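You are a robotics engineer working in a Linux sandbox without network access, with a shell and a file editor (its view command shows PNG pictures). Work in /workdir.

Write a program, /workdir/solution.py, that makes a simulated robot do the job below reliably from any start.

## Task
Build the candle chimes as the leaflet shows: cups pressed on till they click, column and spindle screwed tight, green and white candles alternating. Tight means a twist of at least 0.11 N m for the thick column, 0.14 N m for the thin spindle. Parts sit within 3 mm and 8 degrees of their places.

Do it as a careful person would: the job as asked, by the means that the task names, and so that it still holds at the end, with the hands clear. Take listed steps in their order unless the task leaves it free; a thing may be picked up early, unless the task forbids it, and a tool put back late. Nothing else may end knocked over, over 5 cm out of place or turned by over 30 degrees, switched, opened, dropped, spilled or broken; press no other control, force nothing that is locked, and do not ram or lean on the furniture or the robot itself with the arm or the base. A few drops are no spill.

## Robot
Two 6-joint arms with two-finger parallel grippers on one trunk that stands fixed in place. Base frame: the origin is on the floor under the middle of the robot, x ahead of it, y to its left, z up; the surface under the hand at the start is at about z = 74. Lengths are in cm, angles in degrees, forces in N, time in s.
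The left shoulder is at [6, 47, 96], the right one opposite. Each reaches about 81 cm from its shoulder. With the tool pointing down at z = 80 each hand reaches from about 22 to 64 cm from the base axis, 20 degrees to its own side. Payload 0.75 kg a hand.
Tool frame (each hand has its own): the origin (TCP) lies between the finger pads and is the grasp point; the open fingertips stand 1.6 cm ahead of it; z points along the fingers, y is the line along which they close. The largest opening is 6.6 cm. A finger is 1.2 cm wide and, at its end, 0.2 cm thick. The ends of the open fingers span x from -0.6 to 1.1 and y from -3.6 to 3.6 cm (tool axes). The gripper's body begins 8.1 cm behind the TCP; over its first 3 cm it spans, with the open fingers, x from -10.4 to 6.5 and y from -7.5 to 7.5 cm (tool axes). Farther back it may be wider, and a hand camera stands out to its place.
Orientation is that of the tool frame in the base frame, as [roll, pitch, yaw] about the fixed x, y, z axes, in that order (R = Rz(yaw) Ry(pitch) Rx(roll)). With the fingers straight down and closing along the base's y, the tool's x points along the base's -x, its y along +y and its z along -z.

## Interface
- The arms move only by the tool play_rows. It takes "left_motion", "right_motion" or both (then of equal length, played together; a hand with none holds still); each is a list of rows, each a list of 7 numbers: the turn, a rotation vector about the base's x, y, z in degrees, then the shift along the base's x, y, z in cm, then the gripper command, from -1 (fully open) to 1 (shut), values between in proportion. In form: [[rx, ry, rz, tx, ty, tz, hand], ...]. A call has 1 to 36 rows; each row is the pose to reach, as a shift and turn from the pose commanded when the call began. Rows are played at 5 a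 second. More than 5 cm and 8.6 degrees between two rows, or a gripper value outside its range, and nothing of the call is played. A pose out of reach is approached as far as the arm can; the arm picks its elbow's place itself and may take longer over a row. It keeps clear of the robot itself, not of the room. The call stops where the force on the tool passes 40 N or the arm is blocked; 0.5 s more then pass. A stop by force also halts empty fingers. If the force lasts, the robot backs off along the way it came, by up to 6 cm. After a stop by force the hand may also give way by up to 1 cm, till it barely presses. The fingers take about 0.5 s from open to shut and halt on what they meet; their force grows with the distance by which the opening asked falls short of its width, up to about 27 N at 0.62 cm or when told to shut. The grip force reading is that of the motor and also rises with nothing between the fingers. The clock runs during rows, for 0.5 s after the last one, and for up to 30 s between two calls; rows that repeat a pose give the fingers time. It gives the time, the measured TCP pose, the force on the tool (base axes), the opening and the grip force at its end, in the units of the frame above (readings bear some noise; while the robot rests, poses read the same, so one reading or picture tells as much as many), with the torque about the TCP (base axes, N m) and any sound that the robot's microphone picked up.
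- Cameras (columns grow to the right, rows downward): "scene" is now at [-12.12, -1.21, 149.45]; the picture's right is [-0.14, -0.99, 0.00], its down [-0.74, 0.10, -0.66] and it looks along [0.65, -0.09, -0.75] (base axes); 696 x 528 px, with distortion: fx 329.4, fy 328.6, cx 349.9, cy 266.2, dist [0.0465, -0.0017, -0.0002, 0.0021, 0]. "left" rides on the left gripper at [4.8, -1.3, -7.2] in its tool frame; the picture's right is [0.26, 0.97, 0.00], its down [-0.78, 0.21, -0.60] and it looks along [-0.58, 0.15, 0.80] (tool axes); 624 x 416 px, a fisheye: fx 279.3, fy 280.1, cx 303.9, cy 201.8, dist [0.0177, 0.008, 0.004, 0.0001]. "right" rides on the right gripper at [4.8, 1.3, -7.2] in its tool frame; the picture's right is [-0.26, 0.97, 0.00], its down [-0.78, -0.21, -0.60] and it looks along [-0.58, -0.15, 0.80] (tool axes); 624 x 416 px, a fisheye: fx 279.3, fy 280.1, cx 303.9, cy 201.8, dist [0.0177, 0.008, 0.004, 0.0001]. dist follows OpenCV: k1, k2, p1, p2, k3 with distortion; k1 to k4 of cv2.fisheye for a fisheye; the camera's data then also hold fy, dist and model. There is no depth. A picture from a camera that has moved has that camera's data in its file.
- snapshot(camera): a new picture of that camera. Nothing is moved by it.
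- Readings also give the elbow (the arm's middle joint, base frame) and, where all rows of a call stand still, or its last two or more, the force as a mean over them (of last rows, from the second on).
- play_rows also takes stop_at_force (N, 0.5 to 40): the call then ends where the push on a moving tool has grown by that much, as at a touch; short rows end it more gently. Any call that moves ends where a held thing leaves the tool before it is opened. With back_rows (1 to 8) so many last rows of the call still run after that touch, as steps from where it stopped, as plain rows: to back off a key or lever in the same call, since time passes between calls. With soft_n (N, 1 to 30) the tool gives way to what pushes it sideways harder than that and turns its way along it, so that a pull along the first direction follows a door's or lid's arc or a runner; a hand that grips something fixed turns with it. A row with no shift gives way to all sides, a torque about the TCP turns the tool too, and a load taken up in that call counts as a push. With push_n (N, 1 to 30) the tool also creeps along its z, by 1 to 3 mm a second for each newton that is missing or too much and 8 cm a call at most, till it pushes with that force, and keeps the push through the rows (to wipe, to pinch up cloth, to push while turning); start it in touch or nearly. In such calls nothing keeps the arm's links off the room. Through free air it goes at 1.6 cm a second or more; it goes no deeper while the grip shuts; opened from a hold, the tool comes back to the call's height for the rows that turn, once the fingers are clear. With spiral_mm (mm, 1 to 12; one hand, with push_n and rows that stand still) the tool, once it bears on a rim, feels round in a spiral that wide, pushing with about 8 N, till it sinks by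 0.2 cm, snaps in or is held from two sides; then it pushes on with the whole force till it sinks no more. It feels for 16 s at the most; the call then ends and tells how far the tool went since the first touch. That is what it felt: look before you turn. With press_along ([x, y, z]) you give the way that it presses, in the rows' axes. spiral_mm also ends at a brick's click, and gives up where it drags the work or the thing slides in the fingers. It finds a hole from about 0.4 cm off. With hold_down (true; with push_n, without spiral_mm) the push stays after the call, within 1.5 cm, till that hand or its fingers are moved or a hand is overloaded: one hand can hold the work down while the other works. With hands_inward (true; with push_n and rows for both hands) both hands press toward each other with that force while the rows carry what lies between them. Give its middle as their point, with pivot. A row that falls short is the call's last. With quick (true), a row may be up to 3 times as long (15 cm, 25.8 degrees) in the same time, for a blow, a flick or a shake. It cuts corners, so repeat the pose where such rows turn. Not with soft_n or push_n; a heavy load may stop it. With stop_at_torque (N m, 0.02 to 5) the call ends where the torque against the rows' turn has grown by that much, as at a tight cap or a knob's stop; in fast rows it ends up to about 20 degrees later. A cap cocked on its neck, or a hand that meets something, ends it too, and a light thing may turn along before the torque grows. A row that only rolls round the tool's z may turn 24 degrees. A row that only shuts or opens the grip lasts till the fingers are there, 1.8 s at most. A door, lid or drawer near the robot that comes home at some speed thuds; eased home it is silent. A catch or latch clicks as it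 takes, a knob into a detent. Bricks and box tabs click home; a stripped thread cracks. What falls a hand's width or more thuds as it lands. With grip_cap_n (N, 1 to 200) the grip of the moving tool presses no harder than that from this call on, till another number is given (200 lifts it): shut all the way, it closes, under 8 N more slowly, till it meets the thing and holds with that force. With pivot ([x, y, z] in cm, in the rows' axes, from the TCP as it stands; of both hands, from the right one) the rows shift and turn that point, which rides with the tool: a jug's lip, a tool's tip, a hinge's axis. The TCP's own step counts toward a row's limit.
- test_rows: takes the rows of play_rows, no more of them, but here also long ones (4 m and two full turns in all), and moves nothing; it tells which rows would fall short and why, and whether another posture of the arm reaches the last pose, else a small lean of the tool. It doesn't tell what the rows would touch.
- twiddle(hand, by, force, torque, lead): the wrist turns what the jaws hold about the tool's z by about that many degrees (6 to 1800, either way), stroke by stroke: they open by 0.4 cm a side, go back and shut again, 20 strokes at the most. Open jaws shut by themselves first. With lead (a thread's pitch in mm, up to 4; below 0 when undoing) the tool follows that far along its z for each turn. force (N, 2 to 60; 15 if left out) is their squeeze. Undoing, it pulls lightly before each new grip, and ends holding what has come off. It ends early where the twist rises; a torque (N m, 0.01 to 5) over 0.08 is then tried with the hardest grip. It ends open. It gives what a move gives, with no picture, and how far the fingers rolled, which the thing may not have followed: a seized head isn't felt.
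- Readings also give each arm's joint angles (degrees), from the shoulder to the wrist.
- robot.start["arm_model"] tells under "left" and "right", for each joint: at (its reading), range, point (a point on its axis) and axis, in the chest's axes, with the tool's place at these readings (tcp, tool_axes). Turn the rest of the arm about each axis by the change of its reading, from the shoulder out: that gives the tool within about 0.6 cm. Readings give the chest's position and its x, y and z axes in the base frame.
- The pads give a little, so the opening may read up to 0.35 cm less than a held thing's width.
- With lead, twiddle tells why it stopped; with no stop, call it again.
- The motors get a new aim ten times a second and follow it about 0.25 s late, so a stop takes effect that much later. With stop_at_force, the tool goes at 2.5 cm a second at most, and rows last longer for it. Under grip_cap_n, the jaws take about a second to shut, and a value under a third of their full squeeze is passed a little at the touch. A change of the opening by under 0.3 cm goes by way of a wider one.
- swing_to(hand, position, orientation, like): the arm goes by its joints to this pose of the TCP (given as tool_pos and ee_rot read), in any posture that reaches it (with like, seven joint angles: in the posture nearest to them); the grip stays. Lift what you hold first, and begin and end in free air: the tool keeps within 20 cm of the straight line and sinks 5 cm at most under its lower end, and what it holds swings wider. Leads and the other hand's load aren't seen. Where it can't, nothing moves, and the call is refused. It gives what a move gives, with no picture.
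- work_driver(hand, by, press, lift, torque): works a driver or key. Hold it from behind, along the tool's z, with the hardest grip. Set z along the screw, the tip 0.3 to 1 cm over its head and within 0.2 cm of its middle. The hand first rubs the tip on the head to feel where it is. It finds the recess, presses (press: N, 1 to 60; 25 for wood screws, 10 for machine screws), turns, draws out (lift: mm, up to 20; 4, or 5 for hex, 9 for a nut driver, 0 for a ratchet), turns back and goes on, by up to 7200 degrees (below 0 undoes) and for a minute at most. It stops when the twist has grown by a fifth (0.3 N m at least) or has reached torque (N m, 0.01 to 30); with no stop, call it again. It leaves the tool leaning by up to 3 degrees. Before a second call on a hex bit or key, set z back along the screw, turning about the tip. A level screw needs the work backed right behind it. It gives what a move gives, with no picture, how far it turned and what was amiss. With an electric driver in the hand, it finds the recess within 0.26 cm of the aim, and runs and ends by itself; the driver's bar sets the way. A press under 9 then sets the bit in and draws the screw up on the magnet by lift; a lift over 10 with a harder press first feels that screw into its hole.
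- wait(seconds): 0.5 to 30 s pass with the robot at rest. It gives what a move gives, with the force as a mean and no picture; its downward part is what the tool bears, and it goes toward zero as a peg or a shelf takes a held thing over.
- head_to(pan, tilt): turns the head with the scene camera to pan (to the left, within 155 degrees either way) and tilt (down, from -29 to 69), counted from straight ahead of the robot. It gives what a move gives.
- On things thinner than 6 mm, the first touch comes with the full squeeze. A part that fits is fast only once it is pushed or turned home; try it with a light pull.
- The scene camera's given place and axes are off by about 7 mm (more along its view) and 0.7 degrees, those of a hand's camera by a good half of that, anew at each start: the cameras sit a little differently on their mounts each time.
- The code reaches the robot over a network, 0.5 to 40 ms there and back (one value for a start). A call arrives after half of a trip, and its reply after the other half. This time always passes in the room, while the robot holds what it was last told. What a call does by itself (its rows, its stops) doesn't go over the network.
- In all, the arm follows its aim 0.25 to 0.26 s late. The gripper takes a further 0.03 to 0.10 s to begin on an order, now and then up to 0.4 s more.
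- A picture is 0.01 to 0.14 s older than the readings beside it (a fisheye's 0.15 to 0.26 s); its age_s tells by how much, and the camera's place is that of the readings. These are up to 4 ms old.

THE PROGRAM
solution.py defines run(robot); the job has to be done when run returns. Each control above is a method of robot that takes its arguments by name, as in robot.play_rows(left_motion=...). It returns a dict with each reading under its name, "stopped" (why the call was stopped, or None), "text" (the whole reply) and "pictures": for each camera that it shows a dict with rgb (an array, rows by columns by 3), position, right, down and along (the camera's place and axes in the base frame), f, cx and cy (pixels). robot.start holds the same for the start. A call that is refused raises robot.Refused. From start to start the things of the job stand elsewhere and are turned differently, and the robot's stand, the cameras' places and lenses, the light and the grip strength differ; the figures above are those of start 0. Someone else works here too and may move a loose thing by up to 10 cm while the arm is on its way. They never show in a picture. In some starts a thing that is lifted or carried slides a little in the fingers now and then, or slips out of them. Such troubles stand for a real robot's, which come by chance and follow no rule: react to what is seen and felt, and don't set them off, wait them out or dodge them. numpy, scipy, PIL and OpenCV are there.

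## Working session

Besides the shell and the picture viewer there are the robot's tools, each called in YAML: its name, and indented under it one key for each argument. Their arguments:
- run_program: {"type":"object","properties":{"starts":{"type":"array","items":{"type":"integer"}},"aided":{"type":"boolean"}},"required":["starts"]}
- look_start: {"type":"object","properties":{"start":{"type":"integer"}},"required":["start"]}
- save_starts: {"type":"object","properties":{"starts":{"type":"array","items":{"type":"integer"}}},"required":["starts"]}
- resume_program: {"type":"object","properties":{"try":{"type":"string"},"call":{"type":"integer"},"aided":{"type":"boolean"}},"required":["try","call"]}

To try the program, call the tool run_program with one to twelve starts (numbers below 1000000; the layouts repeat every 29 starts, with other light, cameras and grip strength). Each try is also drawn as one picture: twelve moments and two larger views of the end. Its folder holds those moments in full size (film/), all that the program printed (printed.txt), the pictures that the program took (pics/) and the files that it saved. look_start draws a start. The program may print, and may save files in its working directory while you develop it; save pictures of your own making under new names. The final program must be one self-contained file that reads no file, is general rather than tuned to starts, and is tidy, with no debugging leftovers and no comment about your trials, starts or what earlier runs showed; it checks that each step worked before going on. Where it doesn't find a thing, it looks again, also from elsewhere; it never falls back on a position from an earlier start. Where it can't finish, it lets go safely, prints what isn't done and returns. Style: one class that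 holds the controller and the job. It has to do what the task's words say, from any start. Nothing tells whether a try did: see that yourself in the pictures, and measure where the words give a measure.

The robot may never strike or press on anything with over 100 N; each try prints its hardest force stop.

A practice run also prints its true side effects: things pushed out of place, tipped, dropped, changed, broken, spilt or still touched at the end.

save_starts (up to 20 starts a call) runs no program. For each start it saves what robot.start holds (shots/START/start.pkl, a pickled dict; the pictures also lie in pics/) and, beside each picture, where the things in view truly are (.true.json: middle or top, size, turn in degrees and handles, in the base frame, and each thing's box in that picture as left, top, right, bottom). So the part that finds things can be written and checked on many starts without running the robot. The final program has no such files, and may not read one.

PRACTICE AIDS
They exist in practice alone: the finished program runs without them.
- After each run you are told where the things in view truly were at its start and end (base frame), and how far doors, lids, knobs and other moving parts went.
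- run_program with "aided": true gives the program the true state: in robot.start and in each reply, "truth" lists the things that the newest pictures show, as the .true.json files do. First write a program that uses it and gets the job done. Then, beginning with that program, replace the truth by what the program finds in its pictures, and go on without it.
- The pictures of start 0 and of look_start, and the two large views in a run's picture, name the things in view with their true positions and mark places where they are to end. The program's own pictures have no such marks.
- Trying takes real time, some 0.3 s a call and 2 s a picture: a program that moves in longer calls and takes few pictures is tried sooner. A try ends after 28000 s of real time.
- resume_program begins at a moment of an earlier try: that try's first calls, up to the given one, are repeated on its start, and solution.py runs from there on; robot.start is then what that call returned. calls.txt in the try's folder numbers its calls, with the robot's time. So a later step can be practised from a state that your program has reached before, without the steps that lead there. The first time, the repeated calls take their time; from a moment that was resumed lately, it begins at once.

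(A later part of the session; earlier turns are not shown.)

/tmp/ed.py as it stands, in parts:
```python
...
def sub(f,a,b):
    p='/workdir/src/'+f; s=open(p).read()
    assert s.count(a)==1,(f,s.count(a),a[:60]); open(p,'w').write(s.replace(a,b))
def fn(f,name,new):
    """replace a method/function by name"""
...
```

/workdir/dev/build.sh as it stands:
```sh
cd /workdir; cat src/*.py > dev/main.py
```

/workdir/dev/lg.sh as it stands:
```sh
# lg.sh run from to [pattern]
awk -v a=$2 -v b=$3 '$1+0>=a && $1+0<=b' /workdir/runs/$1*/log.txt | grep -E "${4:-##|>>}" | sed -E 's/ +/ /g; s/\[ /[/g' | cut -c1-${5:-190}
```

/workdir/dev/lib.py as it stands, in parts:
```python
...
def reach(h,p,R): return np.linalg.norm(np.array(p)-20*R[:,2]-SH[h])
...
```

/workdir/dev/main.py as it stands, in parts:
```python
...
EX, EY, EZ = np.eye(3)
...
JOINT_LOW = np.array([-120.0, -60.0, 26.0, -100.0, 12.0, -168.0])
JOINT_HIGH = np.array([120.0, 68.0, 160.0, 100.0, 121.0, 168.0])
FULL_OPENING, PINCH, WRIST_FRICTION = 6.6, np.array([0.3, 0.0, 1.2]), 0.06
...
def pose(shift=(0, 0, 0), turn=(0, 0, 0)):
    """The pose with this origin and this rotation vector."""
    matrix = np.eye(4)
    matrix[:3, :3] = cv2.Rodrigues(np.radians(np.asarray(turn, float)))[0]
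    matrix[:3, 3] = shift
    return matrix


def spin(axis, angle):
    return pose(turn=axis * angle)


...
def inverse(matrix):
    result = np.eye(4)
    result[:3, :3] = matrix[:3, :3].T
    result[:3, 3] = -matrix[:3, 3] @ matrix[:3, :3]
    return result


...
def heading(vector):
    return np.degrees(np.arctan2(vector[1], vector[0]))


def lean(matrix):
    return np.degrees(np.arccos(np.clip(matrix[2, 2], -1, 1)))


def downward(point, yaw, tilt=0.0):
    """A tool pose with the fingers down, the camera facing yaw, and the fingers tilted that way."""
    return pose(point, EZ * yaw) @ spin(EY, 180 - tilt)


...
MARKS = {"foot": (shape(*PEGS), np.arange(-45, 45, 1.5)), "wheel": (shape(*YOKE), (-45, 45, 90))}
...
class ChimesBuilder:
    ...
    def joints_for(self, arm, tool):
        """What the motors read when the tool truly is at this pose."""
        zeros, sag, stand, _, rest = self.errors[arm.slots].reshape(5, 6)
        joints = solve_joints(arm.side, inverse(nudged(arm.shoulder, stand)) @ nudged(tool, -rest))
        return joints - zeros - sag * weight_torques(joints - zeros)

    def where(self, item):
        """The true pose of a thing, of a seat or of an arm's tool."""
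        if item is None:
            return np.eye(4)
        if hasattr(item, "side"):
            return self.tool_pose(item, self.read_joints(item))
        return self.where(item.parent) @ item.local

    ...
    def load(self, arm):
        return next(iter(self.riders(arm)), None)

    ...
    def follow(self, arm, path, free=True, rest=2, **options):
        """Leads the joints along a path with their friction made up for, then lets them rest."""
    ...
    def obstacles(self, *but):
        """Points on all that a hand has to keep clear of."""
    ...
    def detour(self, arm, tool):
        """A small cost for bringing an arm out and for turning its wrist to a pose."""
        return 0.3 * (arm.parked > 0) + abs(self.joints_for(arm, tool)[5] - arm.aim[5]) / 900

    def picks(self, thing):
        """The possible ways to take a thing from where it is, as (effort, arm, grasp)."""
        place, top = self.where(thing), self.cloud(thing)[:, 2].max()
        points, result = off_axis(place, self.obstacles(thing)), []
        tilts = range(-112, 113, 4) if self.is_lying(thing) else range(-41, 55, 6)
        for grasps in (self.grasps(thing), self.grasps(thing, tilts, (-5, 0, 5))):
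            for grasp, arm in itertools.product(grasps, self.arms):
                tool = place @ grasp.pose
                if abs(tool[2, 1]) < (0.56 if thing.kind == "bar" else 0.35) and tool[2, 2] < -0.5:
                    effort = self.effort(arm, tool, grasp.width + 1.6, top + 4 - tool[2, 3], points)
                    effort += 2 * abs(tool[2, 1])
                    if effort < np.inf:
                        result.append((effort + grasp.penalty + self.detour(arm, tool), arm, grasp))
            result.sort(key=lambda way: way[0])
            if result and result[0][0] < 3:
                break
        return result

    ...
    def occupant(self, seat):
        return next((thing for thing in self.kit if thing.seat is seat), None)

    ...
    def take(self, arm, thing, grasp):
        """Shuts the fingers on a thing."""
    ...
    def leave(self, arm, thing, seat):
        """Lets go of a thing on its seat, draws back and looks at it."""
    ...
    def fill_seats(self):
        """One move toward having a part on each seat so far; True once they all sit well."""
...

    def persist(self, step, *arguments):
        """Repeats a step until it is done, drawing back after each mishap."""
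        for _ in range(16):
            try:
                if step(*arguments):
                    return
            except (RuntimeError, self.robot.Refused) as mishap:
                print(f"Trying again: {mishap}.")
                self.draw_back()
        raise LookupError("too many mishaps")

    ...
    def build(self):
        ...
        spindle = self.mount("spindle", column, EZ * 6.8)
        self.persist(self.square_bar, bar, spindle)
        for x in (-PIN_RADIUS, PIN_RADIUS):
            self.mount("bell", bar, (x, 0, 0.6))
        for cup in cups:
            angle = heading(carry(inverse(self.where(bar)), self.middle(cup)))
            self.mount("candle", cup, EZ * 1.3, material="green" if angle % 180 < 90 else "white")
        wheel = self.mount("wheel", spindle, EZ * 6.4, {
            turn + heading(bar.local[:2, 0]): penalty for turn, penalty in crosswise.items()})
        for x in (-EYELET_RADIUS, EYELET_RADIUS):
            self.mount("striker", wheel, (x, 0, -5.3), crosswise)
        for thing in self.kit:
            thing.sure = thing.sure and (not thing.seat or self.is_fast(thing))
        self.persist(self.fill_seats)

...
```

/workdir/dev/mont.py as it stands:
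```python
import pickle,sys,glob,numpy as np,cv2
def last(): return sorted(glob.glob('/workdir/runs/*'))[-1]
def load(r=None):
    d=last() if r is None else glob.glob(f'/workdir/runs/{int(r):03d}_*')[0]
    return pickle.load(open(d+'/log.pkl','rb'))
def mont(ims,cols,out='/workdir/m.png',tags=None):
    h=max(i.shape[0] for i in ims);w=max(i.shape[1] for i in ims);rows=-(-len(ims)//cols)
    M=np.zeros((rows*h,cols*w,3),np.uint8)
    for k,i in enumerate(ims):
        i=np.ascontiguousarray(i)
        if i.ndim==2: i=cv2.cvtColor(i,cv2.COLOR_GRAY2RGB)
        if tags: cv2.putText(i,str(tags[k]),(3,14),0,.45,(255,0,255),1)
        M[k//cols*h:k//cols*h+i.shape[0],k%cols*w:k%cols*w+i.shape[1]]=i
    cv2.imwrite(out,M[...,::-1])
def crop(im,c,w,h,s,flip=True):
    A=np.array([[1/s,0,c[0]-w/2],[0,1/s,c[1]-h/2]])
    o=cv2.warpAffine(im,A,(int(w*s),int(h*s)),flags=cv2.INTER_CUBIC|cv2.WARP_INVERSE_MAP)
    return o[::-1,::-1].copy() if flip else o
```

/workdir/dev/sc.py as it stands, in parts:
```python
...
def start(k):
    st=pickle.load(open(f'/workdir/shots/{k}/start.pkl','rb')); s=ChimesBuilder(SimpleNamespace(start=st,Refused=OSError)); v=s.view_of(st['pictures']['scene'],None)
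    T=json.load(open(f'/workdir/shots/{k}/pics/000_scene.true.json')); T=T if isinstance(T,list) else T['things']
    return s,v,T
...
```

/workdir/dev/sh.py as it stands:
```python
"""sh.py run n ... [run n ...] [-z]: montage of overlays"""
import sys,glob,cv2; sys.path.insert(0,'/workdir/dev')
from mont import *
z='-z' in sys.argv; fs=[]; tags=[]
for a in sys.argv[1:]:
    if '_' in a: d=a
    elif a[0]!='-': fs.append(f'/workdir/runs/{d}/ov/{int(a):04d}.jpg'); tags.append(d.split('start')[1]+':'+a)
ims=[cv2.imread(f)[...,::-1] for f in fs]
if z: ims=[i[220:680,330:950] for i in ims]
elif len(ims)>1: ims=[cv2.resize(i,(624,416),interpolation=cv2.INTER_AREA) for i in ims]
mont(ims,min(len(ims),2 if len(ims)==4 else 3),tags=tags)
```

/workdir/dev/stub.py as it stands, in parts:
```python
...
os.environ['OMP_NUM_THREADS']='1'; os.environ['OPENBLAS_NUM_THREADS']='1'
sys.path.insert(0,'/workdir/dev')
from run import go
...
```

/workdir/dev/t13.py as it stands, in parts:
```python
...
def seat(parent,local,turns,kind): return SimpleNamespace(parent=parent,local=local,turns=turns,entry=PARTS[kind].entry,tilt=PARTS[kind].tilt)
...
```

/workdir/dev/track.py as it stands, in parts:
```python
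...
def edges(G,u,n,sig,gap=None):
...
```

```bash
cd /workdir; python3 -c "
import pickle
st=pickle.load(open('shots/6/start.pkl','rb'))
m=st['arm_model']['left']
for k,v in m.items(): print(k,v)
print(st['chest position'])
"; cat src/e_find.py
```

```text
at [53.28, 23.55, 0.0, 69.67, 0.1, 87.61, 53.2]
range [[-175.0, 175.0], [-104.0, 70.0], [0.0, 0.0], [2.0, 178.0], [-175.0, 175.0], [-105.0, 126.0], [-175.0, 175.0]]
point [[6.0, 47.0, -4.8], [6.0, 47.0, 0.0], [6.0, 47.0, 0.0], [16.43, 33.02, 25.12], [28.37, 17.01, 24.0], [34.34, 9.01, 23.44], [34.24, 9.12, 12.97]]
axis [[0.0, 0.0, -1.0], [0.8015, 0.598, 0.0], [0.0, 0.0, 0.0], [0.8015, 0.598, 0.0], [-0.597, 0.8003, 0.0561], [0.8015, 0.598, -0.0017], [0.0099, -0.0105, 0.9999]]
slides [False, False, False, False, False, False, False]
tcp [34.15, 9.22, 3.47]
tool_axes [[-1.0, 0.0004, 0.0091], [0.0005, 0.9999, 0.0105], [-0.0091, 0.0105, -0.9999]]
[-0.0, 0.01, 96.01]

    # ---- Finding things ----

    def lose(self, thing):
        self.attach(thing, None, self.where(thing), np.zeros(6))
        thing.found, thing.sure, thing.tight, thing.seat = False, False, False, None

    def attitudes(self, thing, step):
        """The yaws and rolls that a loose thing may have; once the work is under way it may lie."""
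        may_lie = self.surveyed and thing.entry and thing.parent is None
        return [(yaw, roll) for roll in (stable_rolls(thing.shape) if may_lie else [0])
                for yaw in range(0, 360 if roll % 180 else max(thing.period, 1), step)]

    def sight(self, view):
        """Looks for the missing things in those parts of a picture that nothing known explains."""
        def cover(solid, place):
            return 1 - cv2.dilate(silhouette(view, solid, place), np.ones((3, 3)))

        def strayed(place, sort):
            return self.surveyed * min(0.3, np.linalg.norm((place - wanted[sort].local)[:2, 3]) / 100)

        def is_credible(place, kind):
            # Any shadow looks like steel on the map, and the floor by the table may look like brass.
            if not view.arm or kind != "bell" and place[0, 3] > self.table[0, 0] + 1:
                return True
            spread = np.diag([0.5, 0.5, 5, 0.7, 0.7, 0.15]) ** 2
            fit = fit_shape(view, SHAPES[kind], place, spread, self.screens(view))
            outlined = fit and fit.score > 0.27 and fit.edges.share > 0.4
            return outlined and (kind != "bell" or is_steel(view, fit))

        sorts = {(thing.kind, thing.material): thing for thing in self.kit
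                 if not thing.found and (self.surveyed or thing.kind not in ("candle", "striker"))}
        if not sorts:
            return
        seen = 1
        if not view.arm:
            maps = table_maps(view, seen)
            seen, self.table, self.leaflets = maps["seen"], table_top(maps["bare"]), maps["leaflets"]
        # The robot's plate may hide the table's near edge from the head.
        corner = self.table[0] - [10 if self.table[0, 0] < 26 else 1.5 if view.arm else 0, 0]
        seen = seen * ((MAP_POINTS[..., :2] > corner) & (MAP_POINTS[..., :2] < self.table[1])).all(2)
        for solid, place in self.screens(view) + [(leaflet, np.eye(4)) for leaflet in self.leaflets]:
            seen = seen * cover(solid, place)
        maps = table_maps(view, seen)
        seen = maps["seen"]
        hits = [(0, place, sort) for sort, thing in sorts.items()
                for place in sightings(view, thing.shape, maps[sort[1]], seen, self.attitudes(thing, 12))
                if is_credible(place, thing.kind)]
        while True:
            wanted = {(thing.kind, thing.material): thing for thing in self.kit if not thing.found}
            hits = [(*overlap(view, SHAPES[sort[0]], place, maps[sort[1]], seen, 3), sort)
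                    for _, place, sort in hits if sort in wanted]
            hits = [(match, place, sort) for match, place, sort in hits if match > 0.5 and not any(
                kind == sort[0] and np.linalg.norm(carry(place, SHAPES[kind].middle) - spot) < 2
                for kind, spot in self.mirages)]
            if not hits:
                return
            match, place, sort = max(hits, key=lambda hit: (hit[0] > 0.6, hit[0] - strayed(*hit[1:])))
            if match < 0.6:
                return
            self.note(view, wanted[sort], place)
            seen = seen * cover(SHAPES[sort[0]], place)
            if wanted[sort].holds and not self.surveyed:
                self.stock(view, wanted[sort], maps["green"])
                for thing in self.things:
                    seen = seen * cover(thing.shape, self.where(thing))

    def is_over_foot(self, point):
        return np.linalg.norm(point[:2] - self.middle(self.foot)[:2]) < FOOT_RADIUS

    def lies_on_foot(self, thing):
        return thing is not self.foot and not thing.parent and self.is_over_foot(self.middle(thing))

    def rummage(self, view, thing):
        """Looks for a lost part on the foot, where only edges that nothing else explains give it away."""
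        others, unexplained = self.screens(view), np.ones(view.rgb.shape, np.float32)
        for item in self.things:
            edges = outline(view, item.shape, self.where(item), self.screens(view, item))
            for pixel, normal in zip(edges.pixels, edges.normals) if edges else ():
                ends = np.int32(pixel + np.outer([-4, 4], normal[::-1] * [1, -1]) + 0.5)
                cv2.polylines(unexplained, [ends], False, 0, 3)
        view = SimpleNamespace(**{**vars(view), "slopes": {}, "mask": unexplained})
        spread = np.diag([5, 5, 7, 0.6, 0.6, 0.1]) ** 2
        spots = filter(self.is_over_foot, MAP_POINTS[::10, ::10].reshape(-1, 3))
        places = [raised(resting(thing.shape, spot, *attitude), FOOT_TOP)
                  for spot, attitude in itertools.product(spots, self.attitudes(thing, 24))]
        fits = [fit_shape(view, thing.shape, place, spread, others, 1) for place in places]
        merit, place = max((((fit.score - 0.15) * fit.edges.share ** 0.5, fit.pose) for fit in fits if fit),
                           key=lambda pair: pair[0], default=(0, None))
        if merit > 0.18:
            self.note(view, thing, place)

    def note(self, view, thing, place):
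        """Enters a newly sighted thing, whose place is as uncertain as the camera's."""
        def seen_at(errors):
            camera = self.camera_pose(view, errors)
            ray = camera[:3, :3] @ carry(inverse(view.pose), middle)
            return pose(camera[:3, 3] + ray * (middle[2] - camera[2, 3]) / ray[2])

        if self.riders(thing):
            change = turn_of(thing.local @ inverse(place))[2]
            place = place @ spin(EZ, thing.period * round(change / thing.period) if thing.period else change)
        middle, propped = carry(place, thing.shape.middle), thing.kind == "bar" or lean(place) > 1
        doubt = [8, 8, 6, 0.5, 0.5, 0.5] if propped else [0, 0, 6 * (thing.period > 0), 0.5, 0.5, 0.01]
        self.attach(thing, None, raised(place, 0.5 * (thing.kind == "bar")), doubt)
        self.tie(thing, self.sensitivity(seen_at, view.slots, middle))
        thing.found, thing.sighted = True, middle

    def stock(self, view, holder, green):
        """Expects a part in each socket of a holder, the green ones where the picture is greenest."""
        kind, offsets = holder.holds
        places = [self.where(holder) @ pose((x, 0, 0.5)) for x in offsets]
        places.sort(key=lambda place: -(green * silhouette(view, SHAPES[kind], place)).sum())
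        parts = sorted((thing for thing in self.kit if thing.kind == kind), key=lambda thing: thing.material)
        for thing, place in zip(parts, places):
            self.attach(thing, holder, place, [1, 1, 6 * (thing.period > 0), 0.1, 0.1, 0.04])
            thing.found, thing.sighted = True, self.middle(thing)

    def examine(self, view, thing):
        """Tries all attitudes that a thing may have and keeps the one that explains most edges."""
        def merit(fit, place):
            extent = (fit.weight / max(other.weight for other, _ in fits)) ** (1 if thing.parent else 0.5)
            turn = np.linalg.norm(turn_of(place @ inverse(now))) / fit.edges.share
            return ((fit.score - 0.3) * extent - 0.003 * fit.surprise - 0.03 * (lean(place) > 30)
                    - turn / (2500 if thing.sure or thing.parent else 9000))

        now = self.where(thing)
        if thing.parent in self.arms:
            pinch = self.where(thing.parent) @ pose(PINCH)
            axes = [EY, thing.local[:3, 2]] if thing.kind == "bar" else [EY]
            places = [pinch @ spin(axis, turn) @ inverse(pinch) @ now
                      for axis in axes for turn in range(-80, 81, 16)]
        elif thing.parent or self.riders(thing):
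            places = [now @ spin(EZ, turn - thing.period / 2) for turn in range(0, thing.period, 9)]
        else:
            height = max(FOOT_TOP * self.lies_on_foot(thing),
                         (lowest_point(thing.shape, now) - TABLE) * (thing.kind == "bar"))
            places = [raised(resting(thing.shape, self.middle(thing), *attitude), height)
                      for attitude in self.attitudes(thing, 10)]
        if len(places) < 2:
            return
        solid, others = self.with_riders(view, thing)
        fits = [(self.match(view, thing, solid, place, others, 1), place) for place in [now, *places]]
        fits = [(fit, place) for fit, place in fits if fit and fit.good]
        best = max(fits, key=lambda pair: merit(*pair), default=None)
        if best and merit(*best) > 0:
            thing.local = inverse(self.where(thing.parent)) @ best[1]

    def observe(self, arm, reach=24, target=None):
        """Looks with a hand's camera and brings what is near up to date; names what it has seen."""
        def distance(thing):
            return np.linalg.norm(self.middle(thing) - view.pose[:3, 3])

        def rank(thing):
            doubt = 1 + 2 * (thing is not self.foot) + 2 * (thing.turned or not thing.sure)
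            return doubt * distance(thing) / thing.shape.radius

        view = self.look(arm)
        view.seen = [thing for thing in sorted(self.things, key=rank)
                     if distance(thing) < reach + thing.shape.radius and self.check(
                         view, thing, thing is target or distance(thing) < 26 + 2 * thing.shape.radius)]
        if not self.surveyed:
            self.sight(view)
        return view

    def check(self, view, thing, close):
        """Tells whether a view shows a thing where it should be; a plain view settles any doubt."""
        solid, others = self.with_riders(view, thing)
        edges = outline(view, solid, self.where(thing), others)
        enough = 0.25 if thing.seat else 0.6
        plain = close and edges is not None and edges.share > enough
        if not edges or not (thing.sure or plain or thing is self.foot):
            return False
        if thing.turned or not thing.sure:
            self.examine(view, thing)
        fit = self.track(view, thing)
        if not fit or not fit.good:
            if plain and thing.seat and thing.parent.period:
                self.loosen(thing.parent, [0, 0, 1.5, 0, 0, 0])
            elif plain and not thing.seat and thing.parent not in self.arms:
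                self.unsettle(thing, 0.4 * thing.sure)
                thing.sure = False
            return False
        plain = plain and fit.edges.share > enough / 2 and lowest_point(thing.shape, fit.pose) > TABLE - 0.8
        if plain and thing.kind == "candle":
            plain = fit.score > 0.44
            if plain and not thing.seat:
                thing.material = wax_colour(view, fit) or thing.material
        elif plain and thing.kind == "bell" and not thing.parent:
            others = self.cloud(*[item for item in self.things if item is not thing]) - self.middle(thing)
            plain = is_steel(view, fit) and np.linalg.norm(others, axis=1).min(initial=9) > 1.2
        thing.sure = thing.sure or plain
        if plain and not thing.parent:
            self.ground(thing)
        thing.turned = thing.turned and fit.edges.share < 0.25
        return True

    def viewpoint(self, arm, point, turns, target):
        """What it costs an arm to see a point well with its camera, and the pose for that."""
        heights = (84, 88, 93, 99) if target and self.surveyed else (88, 93, 99)
        eye, points, options = SimpleNamespace(arm=None), self.obstacles(), []
        screens, around = self.screens(eye, target), point + corners_of([np.outer([-1, 1], [1.5, 1.5, 1])])
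        for back, height, turn in itertools.product((6, 12, 20, 30), heights, turns):
            yaw = heading(point - arm.shoulder[:3, 3]) + turn
            tool = downward((*(point - back * spin(EZ, yaw)[:3, 0])[:2], height), yaw, 15 * (back > 10))
            if self.clearance(arm, tool, FULL_OPENING, points) > 2.5 and tool[0, 3] < 56 and tool[1, 3] > -54:
                eye.pose = tool @ arm.mount
                distance = np.linalg.norm(eye.pose[:3, 3] - point)
                cost = self.strain(arm, tool) + distance / 8 + (distance > 28) + abs(turn) / 200
                cost += 3 * hidden(eye, around, screens).mean() + 0.3 * (arm.parked > 0)
                options.append((cost, arm, tool))
        return min(options, key=lambda option: option[0], default=(np.inf, arm, None))

    def visit(self, point, turns=(0, -60, 60, -120, 120), target=None):
        """Looks at a point with the free hand that gets the best view of it."""
        cost, arm, tool = min((self.viewpoint(arm, point, turns, target)
                               for arm in self.arms if not self.load(arm)), key=lambda way: way[0])
        if cost == np.inf:
            return None
        arm.opening = FULL_OPENING
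        self.travel(arm, tool)
        return self.observe(arm, 38, target)

    def search_views(self, thing):
        """Views in which to look for a thing: where it was, from the head, then all over the table."""
        if self.surveyed:
            yield self.visit(self.middle(thing))
        for arm in self.arms:
            self.park(arm, 49)
        yield self.look()
        for turn in (0, -70, 70) if self.surveyed and thing.entry else ():
            if view := self.visit(self.middle(self.foot), (turn,), self.foot):
                self.rummage(view, thing)
                yield view
        for x, turns in ((24, (-120, 120)), (44, (-60, 60)), (62, (0,))):
            for y in (0, 20, 40, -20, -40, -58):
                yield self.visit(np.array([x, y, TABLE]), turns)

    def suppose(self, thing):
        """A part that was lost over a free seat or socket is first looked for in there."""
        for seat in self.seats + self.sockets(thing):
            local = self.offset(thing, seat)
            if self.suits(thing, seat) and np.linalg.norm(local[:2, 3]) < 1.5 and not self.occupant(seat):
                self.attach(thing, seat.parent, self.where(seat) @ spin(EZ, heading(local[:2, 0])),
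                            [2, 2, 8 * (thing.period > 0), 0.1, 0.1, 0.3])
                thing.found, thing.sighted = True, np.zeros(3)
                thing.seat = seat if seat.final and thing.kind != "cup" else None

    def search(self, thing):
        """Looks for a missing thing from more and more places, a step at a time."""
        for _ in range(2):
            yield self.suppose(thing)
            yield from map(self.sight, filter(None, self.search_views(thing)))
            self.mirages = []
        raise LookupError(f"{thing.name} is nowhere to be seen")

    def verify(self, thing, last_place):
        """Looks closely at a sighted thing, and takes the sighting back if it is not there."""
        for turns in ((0, -60, 60, -120, 120), (-35, 35, -95, 95)):
            self.visit(self.middle(thing), turns, thing)
            if thing.sure:
                return
        self.mirages.append((thing.kind, thing.sighted))
        self.lose(thing)
        thing.local = last_place

    def find_all(self):
        """Makes sure of everything, beginning near the hand that is out.

        All sightings are checked before any search, as one thing may have been taken for another.
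        """
        def distance(thing):
            hand = self.where(min(self.arms, key=lambda arm: arm.parked))
            return np.linalg.norm(self.middle(thing) - hand[:3, 3])

        self.mirages = []
        searches = {thing.name: self.search(thing) for thing in self.kit}
        last_places = {thing.name: self.where(thing) for thing in self.kit}
        while doubtful := [thing for thing in self.kit if not thing.sure and thing.kind != "rest"]:
            if sighted := [thing for thing in self.things if not thing.sure]:
                thing = min(sighted, key=lambda thing: (thing.kind == "rest", distance(thing)))
                self.verify(thing, last_places[thing.name])
            else:
                next(searches[min(doubtful, key=lambda thing: thing.found).name])

    def survey(self):
        """Finds everything on the table and calibrates the arms on it."""
        for arm in self.arms:
            self.park(arm, 49)
        self.sight(self.look())
        if not self.foot.found:
            self.find_all()
        for arm in sorted(self.arms, key=lambda arm: arm.side * self.middle(self.foot)[1]):
            for turns in ((0,), (30, 60), (-30, -60)):
                cost, _, tool = self.viewpoint(arm, self.middle(self.foot), turns, self.foot)
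                if cost < np.inf:
                    self.travel(arm, tool)
                    view = self.observe(arm, 40)
            self.track_fingers(view)
        self.find_all()
        self.surveyed = True
        return True
```

```bash
cd /workdir; sh dev/lg.sh 054_start168 569 690 '##|>>|misfit' 170 | head -70
```

```text
569 ## left [-0.01 -0.01 0.05] wheel 1 est [30.65 5.13 90.32] yaw 61.6 lean 0.2 | true [30.5, 5.2, 90.3] -118.0 0 t=1006
569 ## take right striker 2 tilt 20 w 0.46 [38.25 55.55 45.49 18.82 73.41 -72.43] t=1006
575 ## taken 0.43 [-0.03 -0.57 0.03 -0.08 0.11 0.01] t=1018
577 ## picked 0.43 [-0.17 -1.08 -0.09 -0.24 0.02 -0.06] t=1021
577 ## lower striker 2 on wheel 1 t=1021
579 misfit [0.28 7.81] lean 162 [12.0, 18.5, 4.0]
581 misfit [0.08 6.67] lean 161 [12.5, 19.1, 4.0]
583 misfit [0.07 5.9 ] lean 163 [-0.6, -0.9, 6.6]
585 misfit [0.21 6.68] lean 161 [-0.7, -1.7, -5.6]
585 ## SAY Trying again: striker 2 has not gone onto its seat.
585 ## lower striker 2 on wheel 1 t=1035
587 misfit [0.26 8.08] lean 161 [12.3, 19.2, 4.8]
589 misfit [0.11 6.77] lean 161 [1.7, 3.0, 5.7]
591 misfit [0.09 5.83] lean 161 [7.6, 12.2, 14.4]
593 misfit [0.35 6.81] lean 159 [1.3, -0.3, -7.3]
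596 ## SAY Trying again: striker 2 has not gone onto its seat.
598 ## lower striker 2 on wheel 1 t=1068
601 misfit [0.39 8.34] lean 160 [11.6, 17.2, 4.1]
603 misfit [0.3 6.78] lean 160 [1.3, 2.7, 5.3]
606 misfit [0.25 5.82] lean 161 [4.9, 5.8, 10.4]
608 misfit [0.51 6.81] lean 160 [0.1, -1.1, -6.7]
608 ## SAY Trying again: striker 2 has not gone onto its seat.
608 ## lower striker 2 on wheel 1 t=1090
610 misfit [0.17 8.2 ] lean 161 [13.3, 19.1, 4.4]
612 misfit [0.06 6.77] lean 160 [-1.3, -2.1, 2.3]
618 misfit [0.3 5.27] lean 161 [1.7, 2.8, 5.8]
620 misfit [0.2 4.2] lean 161 [-0.5, 0.5, 3.8]
622 misfit [0.32 0.38] lean 161 [-4.1, -5.8, 1.8]
624 misfit [0.3 -0.3] lean 161 [10.0, 17.3, 0.2]
624 ## lowered True [0.15 0.17 -0.3 ] F [10.0, 17.3, 0.2] [56.63 33.15 71.01 18.69 76.91 -107.21] t=1114
628 ## left [0.07 0.01 0.09] striker 2 est [28.75 -1.27 87.55] yaw 156.4 lean 3.8 | true [28.6, -1.3, 87.4] -20.0 4 t=1119
628 ## take right striker 1 tilt 30 w 0.46 [28.61 48.81 61.98 32.53 66.87 -90.97] t=1119
636 ## taken 0.43 [-0.2 -0.4 0.1 -0.05 0.17 0.21] t=1134
638 ## picked 0.43 [-0.33 0.66 -0.02 0.07 0.06 0.09] t=1136
638 ## lower striker 1 on wheel 1 t=1136
640 misfit [0.13 8.14] lean 149 [9.4, 19.7, 3.1]
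642 misfit [0.03 6.77] lean 149 [2.7, 4.6, 5.3]
644 misfit [0.1 5.49] lean 149 [2.3, 4.0, 5.6]
646 misfit [0.1 5.17] lean 149 [0.7, 4.1, 5.2]
648 misfit [0.13 6.35] lean 149 [-0.7, -0.4, -8.1]
648 ## SAY Trying again: striker 1 has not gone onto its seat.
648 ## lower striker 1 on wheel 1 t=1154
650 misfit [0.12 8.09] lean 149 [9.1, 22.2, 4.9]
652 misfit [0.02 7.03] lean 149 [1.1, 2.3, 6.2]
657 misfit [0.07 5.46] lean 148 [1.2, 5.4, 5.3]
659 misfit [5.31 4.55] lean 148 [-0.2, 0.4, 3.6]
661 misfit [0.27 7.04] lean 149 [-0.3, -0.5, -6.4]
664 ## SAY Trying again: striker 1 has not gone onto its seat.
666 ## lower striker 1 on wheel 1 t=1193
669 misfit [0.45 8.7 ] lean 149 [8.9, 20.3, 5.0]
672 misfit [0.12 7.13] lean 149 [-1.9, -7.1, 0.1]
675 misfit [0.11 5.44] lean 149 [0.9, 2.8, 6.5]
677 misfit [0.12 4.28] lean 149 [7.2, 18.0, 3.0]
679 misfit [0.07 0.31] lean 149 [1.9, 3.6, 4.2]
681 misfit [0.16 -0.04] lean 149 [-0.6, -3.2, 2.3]
681 ## lowered True [0.33 -0.07 -0.04] F [-0.6, -3.2, 2.3] [69.56 39.17 63.29 -12.85 44.86 25.92] t=1220
685 ## left [-0. 0. -0.04] striker 1 est [31.72 11.87 87.88] yaw 46.4 lean 0.6 | true [31.6, 11.9, 87.8] -128.0 0 t=1226
```

```bash
cd /workdir; for r in runs/054_*; do echo $r; grep -E "## (take|lowered|left|picked).*|misfit" $r/log.txt | awk '/take .* striker/{f=1} f' | grep -E "take |lowered|picked" | sed -E 's/ +/ /g; s/\[ /[/g; s/ t=.*//; s/\.([0-9])[0-9]/.\1/g' | cut -c1-120; done | grep -v picked
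```

```text
runs/054_start168
569 ## take right striker 2 tilt 20 w 0.4 [38.2 55.5 45.4 18.8 73.4 -72.4]
624 ## lowered True [0.1 0.1 -0.3 ] F [10.0, 17.3, 0.2] [56.6 33.1 71.0 18.6 76.9 -107.2]
628 ## take right striker 1 tilt 30 w 0.4 [28.6 48.8 61.9 32.5 66.8 -90.9]
681 ## lowered True [0.3 -0.0 -0.0] F [-0.6, -3.2, 2.3] [69.5 39.1 63.2 -12.8 44.8 25.9]
runs/054_start169
495 ## take right striker 2 tilt 30 w 0.4 [42.8 47.2 64.8 -33.6 75.1 108.0]
518 ## lowered True [-0.0 -0.0 -0.1] F [0.8, 2.4, 3.7] [56.0 32.8 73.5 8.0 46.1 -17.8]
522 ## take right striker 1 tilt 20 w 0.4 [32.2 44.5 66.7 -23.3 68.5 94.2]
544 ## lowered True [0.2 -0.0 0.0] F [1.6, 2.2, 5.0] [70.6 37.3 61.9 1.4 62.3 0.8 ]
runs/054_start170
579 ## take right striker 1 tilt 37 w 0.4 [13.8 62.9 36.2 40.0 75.9 -88.6]
613 ## lowered True [-0.0 -0.2 0.1] F [-1.4, -3.8, 2.3] [70.9 43.2 56.2 -33.2 86.7 100.9]
617 ## take right striker 2 tilt 37 w 0.4 [7.6 60.4 41.8 41.5 76.8 -95.7]
643 ## lowered True [0.1 -0.0 -0.1] F [-12.5, -20.5, -2.7] [57.8 48.3 46.6 4.2 50.7 -4.7]
runs/054_start171
558 ## take right striker 2 tilt 40 w 0.4 [37.4 58.1 47.0 -34.7 92.9 115.4]
585 ## lowered True [-0.0 -0.1 -0.1] F [2.7, 1.8, 4.3] [46.6 39.8 65.3 37.4 51.7 -66.1]
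589 ## take right striker 1 tilt 20 w 0.4 [9.7 43.8 68.3 23.2 71.1 -103.6]
612 ## lowered True [0.2 -0.1 0.1] F [1.6, 3.1, 5.1] [62.6 31.7 72.1 14.9 61.0 -35.9 ]
runs/054_start172
617 ## take right striker 2 tilt 30 w 0.4 [25.2 54.1 51.2 26.3 66.8 -79.1]
637 ## lowered True [-0.2 0. 0.2] F [0.0, 0.9, 5.0] [69.6 33.8 71.2 -7.5 44.6 8.2]
641 ## take right striker 1 tilt 30 w 0.4 [18.8 48.4 62.8 28.8 63.9 -89.3]
663 ## lowered True [0.0 0.1 -0.1] F [3.0, 4.7, 5.2] [55.2 34.5 70.1 -0.9 44.2 -10.5]
runs/054_start173
467 ## take right striker 1 tilt 20 w 0.4 [22.7 30.1 93.1 24.8 45.7 -67.0]
488 ## lowered True [-0.0 0.0 -0. ] F [1.3, 1.1, 4.2] [59.3 20.9 89.3 21.7 64.2 -80.7]
492 ## take right striker 2 tilt 40 w 0.4 [34.4 50.3 61.7 -21.6 97.3 141.0]
512 ## lowered True [0.0 0.0 0.0] F [3.1, 2.4, 5.7] [48.3 47.9 47.8 40.5 79.1 -89.8 ]
runs/054_start174
601 ## take right striker 2 tilt 30 w 0.4 [40.5 49.2 60.7 -20.6 93.8 132.7]
622 ## lowered True [-0.0 -0.0 -0.0] F [1.3, 1.2, 4.1] [48.9 36.5 66.9 27.6 62.0 -57.5]
626 ## take right striker 1 tilt 20 w 0.4 [15.8 28.1 97.4 27.8 55.8 -90.5]
645 ## lowered True [0.1 -0.1 0.0] F [2.1, 0.8, 4.3] [63.0 23.5 86. 17.4 59.3 -40.3]
runs/054_start175
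568 ## take right striker 1 tilt 31 w 0.4 [20.3 62.6 34.7 32.6 77.9 -77.9 ]
590 ## lowered True [-0.0 -0.0 -0.0] F [1.3, -0.9, 4.4] [58.0 22.4 91.0 29.7 48.6 -57.0]
594 ## take right striker 2 tilt 30 w 0.4 [14.4 59.2 41.5 32.9 78.4 -87.8]
614 ## lowered True [0.0 0.1 -0.1] F [1.7, 0.6, 4.8] [47.8 41.4 58.3 26.8 63.2 -56.1]
runs/054_start176
488 ## take right striker 1 tilt 20 w 0.4 [33.8 35.5 83.7 -19.2 75.0 136.8]
507 ## lowered True [0.0 -0.0 -0.1 ] F [4.3, 3.7, 4.9] [51.7 37.4 62.3 15.0 71.7 -55.6]
511 ## take right striker 2 tilt 20 w 0.4 [9.2 22.7 106.9 24.5 51.2 -90.8]
531 ## lowered True [0.0 0.0 0.0] F [1.5, 1.9, 5.0] [60.8 17.5 94.7 17.4 59.6 -51. ]
runs/054_start177
656 ## take right striker 1 tilt 30 w 0.4 [3.8 41.9 75.1 37.1 58.8 -91.6]
685 ## lowered True [0.0 -0.1 0.0] F [2.7, 1.8, 5.3] [47.1 38.0 64.0 27.8 60.0 -60.3]
689 ## take right striker 2 tilt 20 w 0.4 [0.8 37.1 81.1 26.5 57.4 -86.5]
710 ## lowered True [0.3 -0.1 0.0] F [9.1, 14.1, -0.1] [61.8 24.3 85.3 15.4 55.0 -42.6]
runs/054_start178
533 ## take right striker 1 tilt 20 w 0.4 [37.1 40.3 74.9 -23.1 70.0 98.2]
564 ## lowered True [0.0 -0.0 0.0] F [-0.3, 0.9, 5.5] [71.3 29.2 77.6 -21.8 75.0 105.5]
568 ## take right striker 2 tilt 30 w 0.4 [33.6 40.3 77.7 -33.6 67.2 100.2]
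599 ## lowered True [0.0 -0.0 -0.1 ] F [-6.9, -17.2, -0.3] [63.0 41.7 56.4 -3.3 57.4 -1.5]
runs/054_start179
517 ## take right striker 1 tilt 30 w 0.4 [16.8 54.4 50.8 26.9 60.3 -67.3 ]
539 ## lowered True [-0.0 0.0 0.2] F [1.5, 4.5, 5.3] [59.6 25.7 85.5 23.5 48.1 -54.7]
543 ## take right striker 2 tilt 40 w 0.4 [8.3 45.7 72.2 45.6 52.8 -91.6]
572 ## lowered True [-0.0 0.2 -0.1] F [5.4, 4.6, 4.7] [45.8 44.8 55.8 35.7 61.1 -70.5]
```

```bash
cd /workdir; sh dev/lg.sh 054_start168 583 585 'wheel|striker 2' 200; sh dev/lg.sh 054_start168 644 646 'wheel|striker 1' 200; sh dev/lg.sh 054_start168 657 661 'wheel|striker 1' 200; for a in "170 594 599" "178 545 550" "179 557 562"; do set -- $a; sh dev/lg.sh 054_start$1 $2 $3 'misfit'; done; python3 dev/sh.py 054_start168 581 583 646 659
```

```text
583 fit BAD sc 0.82 sur 71.1 vis 0.99 d 18 [2.61 -1.02 -0.19 0. -0.04 0.1 ] wheel 1 est [30.71 5.11 90.3 ] yaw 61.6 lean 0.3 | true [30.5, 5.1, 90.4] -119.0 4
583 fit ok sc 0.75 sur 0.5 vis 0.55 d 16 [0.68 0.87 -0.34 -0.09 0.07 0.02] striker 2 est [27.43 -0.91 93.32] yaw 151.3 lean 0.7 | true [27.5, -1.1, 93.6] -28.0 2
583 fit ok sc 0.85 sur 1.6 vis 0.99 d 18 [3.81 -1.45 -0.42 0.02 -0.02 0.09] wheel 1 est [30.68 4.98 90.38] yaw 61.2 lean 4.2 | true [30.5, 5.1, 90.4] -119.0 4
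585 fit ok sc 0.78 sur 0.7 vis 0.64 d 16 [-1.21 -1.32 -0.33 0.12 -0.11 -0.06] striker 2 est [27.52 -1.01 94.56] yaw 151.0 lean 1.5 | true [27.5, -1.2, 94.9] -28.0 2
585 fit ok sc 0.87 sur 4.0 vis 0.99 d 19 [-3.77 1.3 0.28 -0.01 -0.03 0.02] wheel 1 est [30.76 5.12 90.39] yaw 61.5 lean 0.4 | true [30.5, 5.2, 90.3] -118.0 0
585 ## SAY Trying again: striker 2 has not gone onto its seat.
585 ## lower striker 2 on wheel 1 t=1035
644 fit ok sc 0.77 sur 18.6 vis 0.13 d 13 [-0.96 0.27 0.72 0.03 -0.04 -0.18] wheel 1 est [30.63 5.06 90.36] yaw 73.6 lean 3.3 | true [30.5, 5.2, 90.3] -107.0 0
644 fit ok sc 0.83 sur 0.0 vis 0.59 d 15 [-0.17 0.1 -0.11 -0. -0.01 -0.01] striker 1 est [32.53 11.49 93.76] yaw 73.3 lean 3.7 | true [32.3, 11.4, 93.7] -106.0 3
646 fit BAD sc 0.48 sur 21.9 vis 0.15 d 12 [-0.75 -0.08 1.58 0. -0.11 -0.14] wheel 1 est [30.63 5.06 90.36] yaw 73.6 lean 3.3 | true [30.5, 5.1, 90.3] -106.0 3
646 fit ok sc 0.82 sur 0.0 vis 0.54 d 15 [0.09 0.01 -0.16 0.01 0.01 0. ] striker 1 est [32.45 11.53 92.81] yaw 73.3 lean 3.7 | true [32.3, 11.4, 92.8] -106.0 3
646 fit ok sc 0.88 sur 4.3 vis 0.15 d 12 [-6.07 1.93 0.67 -0.05 -0.11 0.14] wheel 1 est [30.64 5.14 90.48] yaw 74.3 lean 3.1 | true [30.5, 5.1, 90.3] -106.0 3
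657 fit ok sc 0.88 sur 11.6 vis 0.17 d 13 [-0.83 0.57 0.32 -0.02 -0.1 -0.13] wheel 1 est [30.64 5.07 90.5 ] yaw 74.7 lean 2.8 | true [30.5, 5.1, 90.3] -106.0 1
657 fit ok sc 0.79 sur 0.2 vis 0.59 d 15 [-0.43 0.44 -0.18 -0.05 -0.06 -0. ] striker 1 est [32.48 11.48 93.8 ] yaw 59.3 lean 3.1 | true [32.3, 11.4, 93.7] -120.0 3
659 fit ok sc 0.95 sur 26.4 vis 0.11 d 13 [-1.06 0.13 3.45 -0.05 -0.09 -0.02] wheel 1 est [30.61 5.04 90.52] yaw 122.9 lean 2.1 | true [30.5, 5.1, 90.3] -103.0 0
659 fit ok sc 0.68 sur 0.1 vis 0.68 d 15 [-0.31 0.3 0.01 -0.03 -0.03 -0.01] striker 1 est [32.17 11.61 92.83] yaw 59.7 lean 2.8 | true [32.0, 11.5, 92.7] -120.0 3
661 fit ok sc 0.84 sur 0.2 vis 0.68 d 15 [1.02 -0.76 -0.01 0.09 0.13 0.01] striker 1 est [31.93 11.74 95.56] yaw 60.1 lean 4.2 | true [31.7, 11.6, 95.5] -120.0 4
661 fit ok sc 0.87 sur 4.3 vis 0.15 d 15 [1.83 -0.27 -5.98 0.06 0.14 0.03] wheel 1 est [30.65 5.12 90.52] yaw 80.9 lean 3.9 | true [30.5, 5.1, 90.3] -99.0 4
595 misfit [0.11 6.74] lean 144 [7.9, 26.2, 4.4]
597 misfit [0.16 6.05] lean 144 [-1.7, -6.6, 4.6]
599 misfit [0.31 6.77] lean 144 [-2.0, -7.9, -7.1]
545 misfit [0.21 6.69] lean 162 [0.2, 2.8, 4.5]
548 misfit [0.34 6.08] lean 160 [4.2, 12.7, 18.0]
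550 misfit [0.37 6.57] lean 161 [0.6, 1.1, -7.0]
558 misfit [0.15 5.56] lean 141 [8.4, 9.8, 9.2]
560 misfit [0.19 5.61] lean 140 [13.0, 12.7, 16.2]
562 misfit [0.21 6.64] lean 140 [1.8, 1.4, -4.8]
```

```bash
cd /workdir; sed -n 130,277p src/b_filter.py
```

```text
        return lean(self.where(thing)) > 30

    def cloud(self, *things):
        return np.concatenate([np.zeros((0, 3))]
                              + [carry(self.where(thing), thing.shape.cloud) for thing in things])

    def camera_pose(self, view, errors):
        if view.arm is None:
            return nudged(view.given, errors)
        return self.tool_pose(view.arm, view.joints, errors) @ nudged(view.arm.mount, errors[18:24])

    def sensitivity(self, function, slots, point):
        """How the twist about a point that rides on function(errors) follows each slot."""
        result = np.zeros((6, len(self.errors)))
        now = function(self.errors[slots])
        for slot, step in zip(slots, 0.02 * np.eye(len(slots))):
            change = function(self.errors[slots] + step) @ inverse(now)
            result[:, slot] = np.r_[turn_of(change), carry(change, point) - point] / 0.02
        return result

    def dependence(self, item, point):
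        """How the twist about a point that rides on a thing or tool follows each slot."""
        if item is None:
            return np.zeros((6, len(self.errors)))
        if hasattr(item, "side"):
            joints = self.read_joints(item)
            return self.sensitivity(lambda e: self.tool_pose(item, joints, e), item.slots, point)
        base = self.where(item.parent)
        own = self.sensitivity(lambda e: base @ nudged(item.local, e), item.slots, point)
        return own + self.dependence(item.parent, point)

    def look(self, arm=None):
        """A new picture from an arm's camera, or from the head's."""
        name = arm.name if arm else "scene"
        return self.view_of(self.robot.snapshot(camera=name)["pictures"][name], arm)

    def view_of(self, picture, arm):
        view = SimpleNamespace(
            arm=arm, rgb=picture["rgb"], given=self.given_pose(picture), slopes={}, mask=1,
            focal=np.array([picture["f"], picture["fy"]]), fisheye=picture["model"] == "fisheye",
            centre=np.array([picture["cx"], picture["cy"]]), dist=np.array(picture["dist"], float),
            slots=arm.slots if arm else self.head_slots, joints=arm and self.read_joints(arm))
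        view.pose = self.camera_pose(view, self.errors[view.slots])
        return view

    def fingers(self, arm, margin=0.0):
        result = []
        for kind, side in (("finger", 0.5), ("thumb", -0.5)):
            solid = SimpleNamespace(**vars(SHAPES[kind]))
            solid.slices = solid.slices + np.float32([0, 0, 0, margin])
            solid.crease = np.zeros_like(solid.crease)
            result.append((solid, self.where(arm) @ pose(EY * side * self.opening(arm))))
        return result

    def screens(self, view, *but):
        """Everything that may hide something in a view."""
        solids = [(thing.shape, self.where(thing)) for thing in self.things if thing not in but]
        return solids + [(SHAPES["plate"], np.eye(4))] + (self.fingers(view.arm, 0.11) if view.arm else [])

    def with_riders(self, view, thing, solid=None):
        """A thing's shape together with the parts on it that show how it is turned, and what hides it."""
        solid = solid or thing.shape
        riders = [item for item in self.riders(thing) if item.seat and thing.period]
        if riders:
            solid = shape(placed(solid, np.eye(4)), *[placed(item.shape, item.local) for item in riders])
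        return solid, self.screens(view, thing, *riders)

    def match(self, view, item, solid, place, others, tries=3):
        """Fits a shape that rides on a thing or tool, within what the filter holds possible."""
        point = place[:3, 3]
        link = self.dependence(item, point) - self.sensitivity(
            lambda e: self.camera_pose(view, e), view.slots, point)
        middle = carry(place, solid.middle)
        sight = middle - view.pose[:3, 3]
        noise = np.diag([0.25 ** 2] * 3 + [0.01 ** 2 + 0.001 ** 2 * sight @ sight] * 3)
        noise[3:, 3:] += np.outer(sight, sight) * (sight @ sight) * (0.001 / solid.radius) ** 2
        noise = lever(point - middle) @ noise @ lever(point - middle).T
        roughness = 25 if getattr(item, "material", "") == "wood" else 1
        spread = link @ self.covariance @ link.T + roughness * noise
        fit = fit_shape(view, solid, place, spread, others, tries)
        if fit:
            fit.item, fit.link, fit.spread = item, link, spread
            far_fetched = fit.moved > 3 and fit.edges.share < 0.3
            fit.good = fit.score > 0.35 + 0.17 * far_fetched and fit.surprise < 30
            if fit.good and solid is SHAPES["candle"] and (fit.score < 0.6 or item.parent not in self.arms):
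                fit.good = wax_colour(view, fit) is not None
        return fit

    def correct(self, link, spread, information, pull):
        """The filter's update by a measurement of a twist that follows the slots as link says."""
        gain = self.covariance @ link.T @ np.linalg.inv(np.eye(6) + information @ spread)
        self.errors += gain @ pull
        self.covariance -= gain @ information @ link @ self.covariance
        self.covariance = (self.covariance + self.covariance.T) / 2
        for thing in self.kit:
            thing.local = nudged(thing.local, self.errors[thing.slots])
            self.errors[thing.slots] = 0

    def learn(self, view, fit):
        """Corrects all estimates by a fit, if it is a good one."""
        if fit and fit.good:
            self.correct(fit.link, fit.spread, fit.information, fit.pull)
            view.pose = self.camera_pose(view, self.errors[view.slots])
            if getattr(fit.item, "kind", None) in MARKS:
                self.orient(view, fit.item)
        return fit

    def orient(self, view, thing):
        """Turns a fitted thing about its axis if its marks plainly show somewhere else."""
        (marks, turns), place = MARKS[thing.kind], self.where(thing)
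        solid, others = self.with_riders(view, thing, marks)
        others.append((thing.shape, place))
        now = evidence(view, solid, place, others, if_hidden=1)
        if now < 0.25:
            best, turn = max((evidence(view, solid, place @ spin(EZ, turn), others), turn) for turn in turns)
            if best > 1.5 * now + 0.17:
                thing.local = thing.local @ spin(EZ, turn)
                self.loosen(thing, [0, 0, 2, 0, 0, 0])

    def ground(self, thing):
        """A loose thing that seems to reach into the table rests on it."""
        for _ in range(3):
            point = min(carry(self.where(thing), thing.shape.corners).reshape(-1, 3), key=lambda p: p[2])
            if point[2] < TABLE - 0.03:
                link, information = self.dependence(thing, point), np.diag([0, 0, 0, 0, 0, 1000.0])
                self.correct(link, link @ self.covariance @ link.T, information,
                             information[5] * (TABLE - point[2]))

    def track(self, view, thing):
        """Fits a thing where it should be, and a held one also where it may have slid to."""
        solid, others = self.with_riders(view, thing)
        arguments = view, thing, solid, self.where(thing), others
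        fit = self.match(*arguments)
        if fit and thing.parent in self.arms:
            firm = self.covariance.copy()
            self.unsettle(thing, 0.5)
            slid = self.match(*arguments)
            gain = slid and (slid.score - 0.25) * min(1, slid.weight / fit.weight) - (fit.score - 0.25)
            if slid and slid.good and (gain > 0.06 or gain > 0 and not fit.good):
                fit = slid
            else:
                self.covariance = firm
        return self.learn(view, fit)

    def track_fingers(self, view):
        for k in (0, 1):
            pair = self.fingers(view.arm)
            self.learn(view, self.match(view, view.arm, *pair[k], [pair[1 - k]]))
```

```bash
cd /workdir; cat dev/ed.py; cat > /tmp/e.py <<'E'
import sys; sys.path.insert(0,'/workdir/dev')
from ed import *
sub('a_head','JOINT_HIGH = np.array([120.0, 68.0,','JOINT_HIGH = np.array([120.0, 69.5,')
fn('d_plan','grasps','''    def grasps(thing, tilts=(-30, -15, 0, 10, 20, 30, 40, 47, 54), twists=(0,), short=0):
        """All ways to hold a thing, with the tool's pose in the thing's axes.

        The fingers may stop short of their usual depth, for a thing that they barely reach.
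        """
        # Unless the fingers are tilted, the camera sees a slender part end-on and cannot tell its lean.
        slender = thing.kind in ("candle", "striker")
        for grip in thing.handles:
            frame = pose((grip.offset, 0, grip.height), EX * grip.roll)
            for yaw, twist, tilt in itertools.product(grip.yaws, twists, tilts):
                slant = np.radians(abs(tilt))
                rise = 0.4 * np.cos(slant) + 0.5 * np.sin(slant) + max(0, slant - 1.2)
                pinch = PINCH + short * EZ - 0.17 * EX * (thing.torque > 0 and tilt == 0 and not grip.penalty)
                tool = frame @ downward(EZ * rise, yaw + twist, tilt) @ pose(-pinch)
                penalty = grip.penalty + (tilt / 45) ** 2 + 0.3 * (tilt < 0)
                yield SimpleNamespace(pose=tool, width=grip.width, tilt=round(180 - lean(tool)),
                                      penalty=penalty + slender * np.clip((20 - tilt) / 14, 0, 2.5))
''')
sub('d_plan','''        for grasps in (self.grasps(thing), self.grasps(thing, tilts, (-5, 0, 5))):
            for grasp, arm''','''        finer = [(self.grasps(thing, tilts, (-5, 0, 5), short), np.inf) for short in (0, 0.25, 0.5)]
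        for grasps, acceptable in [(self.grasps(thing), 3), *finer]:
            for grasp, arm''')
sub('d_plan','if result and result[0][0] < 3:','if result and result[0][0] < acceptable:')
sub('b_filter','''            if getattr(fit.item, "kind", None) in MARKS:
''','''            if getattr(fit.item, "kind", None) in MARKS and (fit.edges.share > 0.25 or not fit.item.seat):
''')
sub('f_job','''    def persist(self, step''','''    def true_up(self, seat):
        """Leads a hanging striker round till its clover and the wheel stand as in the leaflet."""
        def tool(grasp, share):
            return hub @ spin(EZ, share * turns[0]) @ hanging @ spin(EZ, share * turns[1]) @ grasp.pose

        if not self.fill_seats():
            return False
        wheel, striker = seat.parent, self.occupant(seat)
        hub, hanging, points = self.where(wheel), striker.local, self.obstacles(striker)
        turns = [(min(item.seat.turns, key=item.seat.turns.get) - heading(item.local[:2, 0]) + 90) % 180 - 90
                 for item in (wheel, striker)]
        if np.abs([*turns, sum(turns)]).max() < 6 or striker.relays > 1:
            return True
        ways = [(sum(self.effort(arm, tool(grasp, share), 2, 3, points) for share in (0, 0.5, 1))
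                 + self.detour(arm, tool(grasp, 0)) + grasp.tilt / 6, arm, grasp)
                for arm in self.arms for grasp in self.grasps(striker) if grasp.width == striker.handles[0].width]
        effort, arm, grasp = min(ways, key=lambda way: way[0])
        if effort == np.inf:
            return True
        striker.relays += 1
        self.take(arm, striker, grasp)
        hub, hanging = self.where(wheel), inverse(self.where(wheel)) @ self.where(arm) @ inverse(grasp.pose)
        self.follow(arm, [self.joints_for(arm, tool(grasp, k / 16)) for k in range(1, 17)], free=False)
        wheel.local = wheel.local @ spin(EZ, turns[0])
        self.leave(arm, striker, seat)
        return False

    def persist(self, step''')
sub('f_job','''            turn + heading(bar.local[:2, 0]): penalty for turn, penalty in crosswise.items()})''',
'''            turn + 90 * round(heading(bar.local[:2, 0]) / 90): penalty for turn, penalty in crosswise.items()})''')
sub('f_job','''        for thing in self.kit:
            thing.sure = thing.sure and (not''','''        for seat in self.seats[:-3:-1]:
            self.persist(self.true_up, seat)
        for thing in self.kit:
            thing.sure = thing.sure and (not''')
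E
python3 /tmp/e.py; sh dev/build.sh; awk 'length>110' dev/main.py; grep -n "def grasps" -B2 dev/main.py
```

```text
import re,sys
def sub(f,a,b):
    p='/workdir/src/'+f; s=open(p).read()
    assert s.count(a)==1,(f,s.count(a),a[:60]); open(p,'w').write(s.replace(a,b))
def fn(f,name,new):
    """replace a method/function by name"""
    p='/workdir/src/'+f; s=open(p).read()
    m=re.search(r'^( *)(@\w+\n *)?def '+name+r'\(.*?(?=^\1(?:def |@|# ----)|^\S|\Z)',s[:],re.S|re.M)
    i=re.search(r'^( *)(@\w+\n *)?def '+name+r'\(',s,re.M); ind=i.group(1)
    rest=s[i.end():]; e=re.search(r'\n\n+(?='+ind+r'(def |@|# ----)|\S)',rest)
    end=i.end()+(e.start() if e else len(rest.rstrip('\n')))
    open(p,'w').write(s[:i.start()]+new.strip('\n')+s[end:])
1172-
1173-    @staticmethod
1174:    def grasps(thing, tilts=(-30, -15, 0, 10, 20, 30, 40, 47, 54), twists=(0,)):Traceback (most recent call last):
  File "/tmp/e.py", line 3, in <module>
    sub('a_head','JOINT_HIGH = np.array([120.0, 68.0,','JOINT_HIGH = np.array([120.0, 69.5,')
    ~~~^^^^^^^^^^^^^^^^^^^^^^^^^^^^^^^^^^^^^^^^^^^^^^^^^^^^^^^^^^^^^^^^^^^^^^^^^^^^^^^^^^^^^^
  File "/workdir/dev/ed.py", line 3, in sub
    p='/workdir/src/'+f; s=open(p).read()
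                           ~~~~^^^
FileNotFoundError: [Errno 2] No such file or directory: '/workdir/src/a_head'
```

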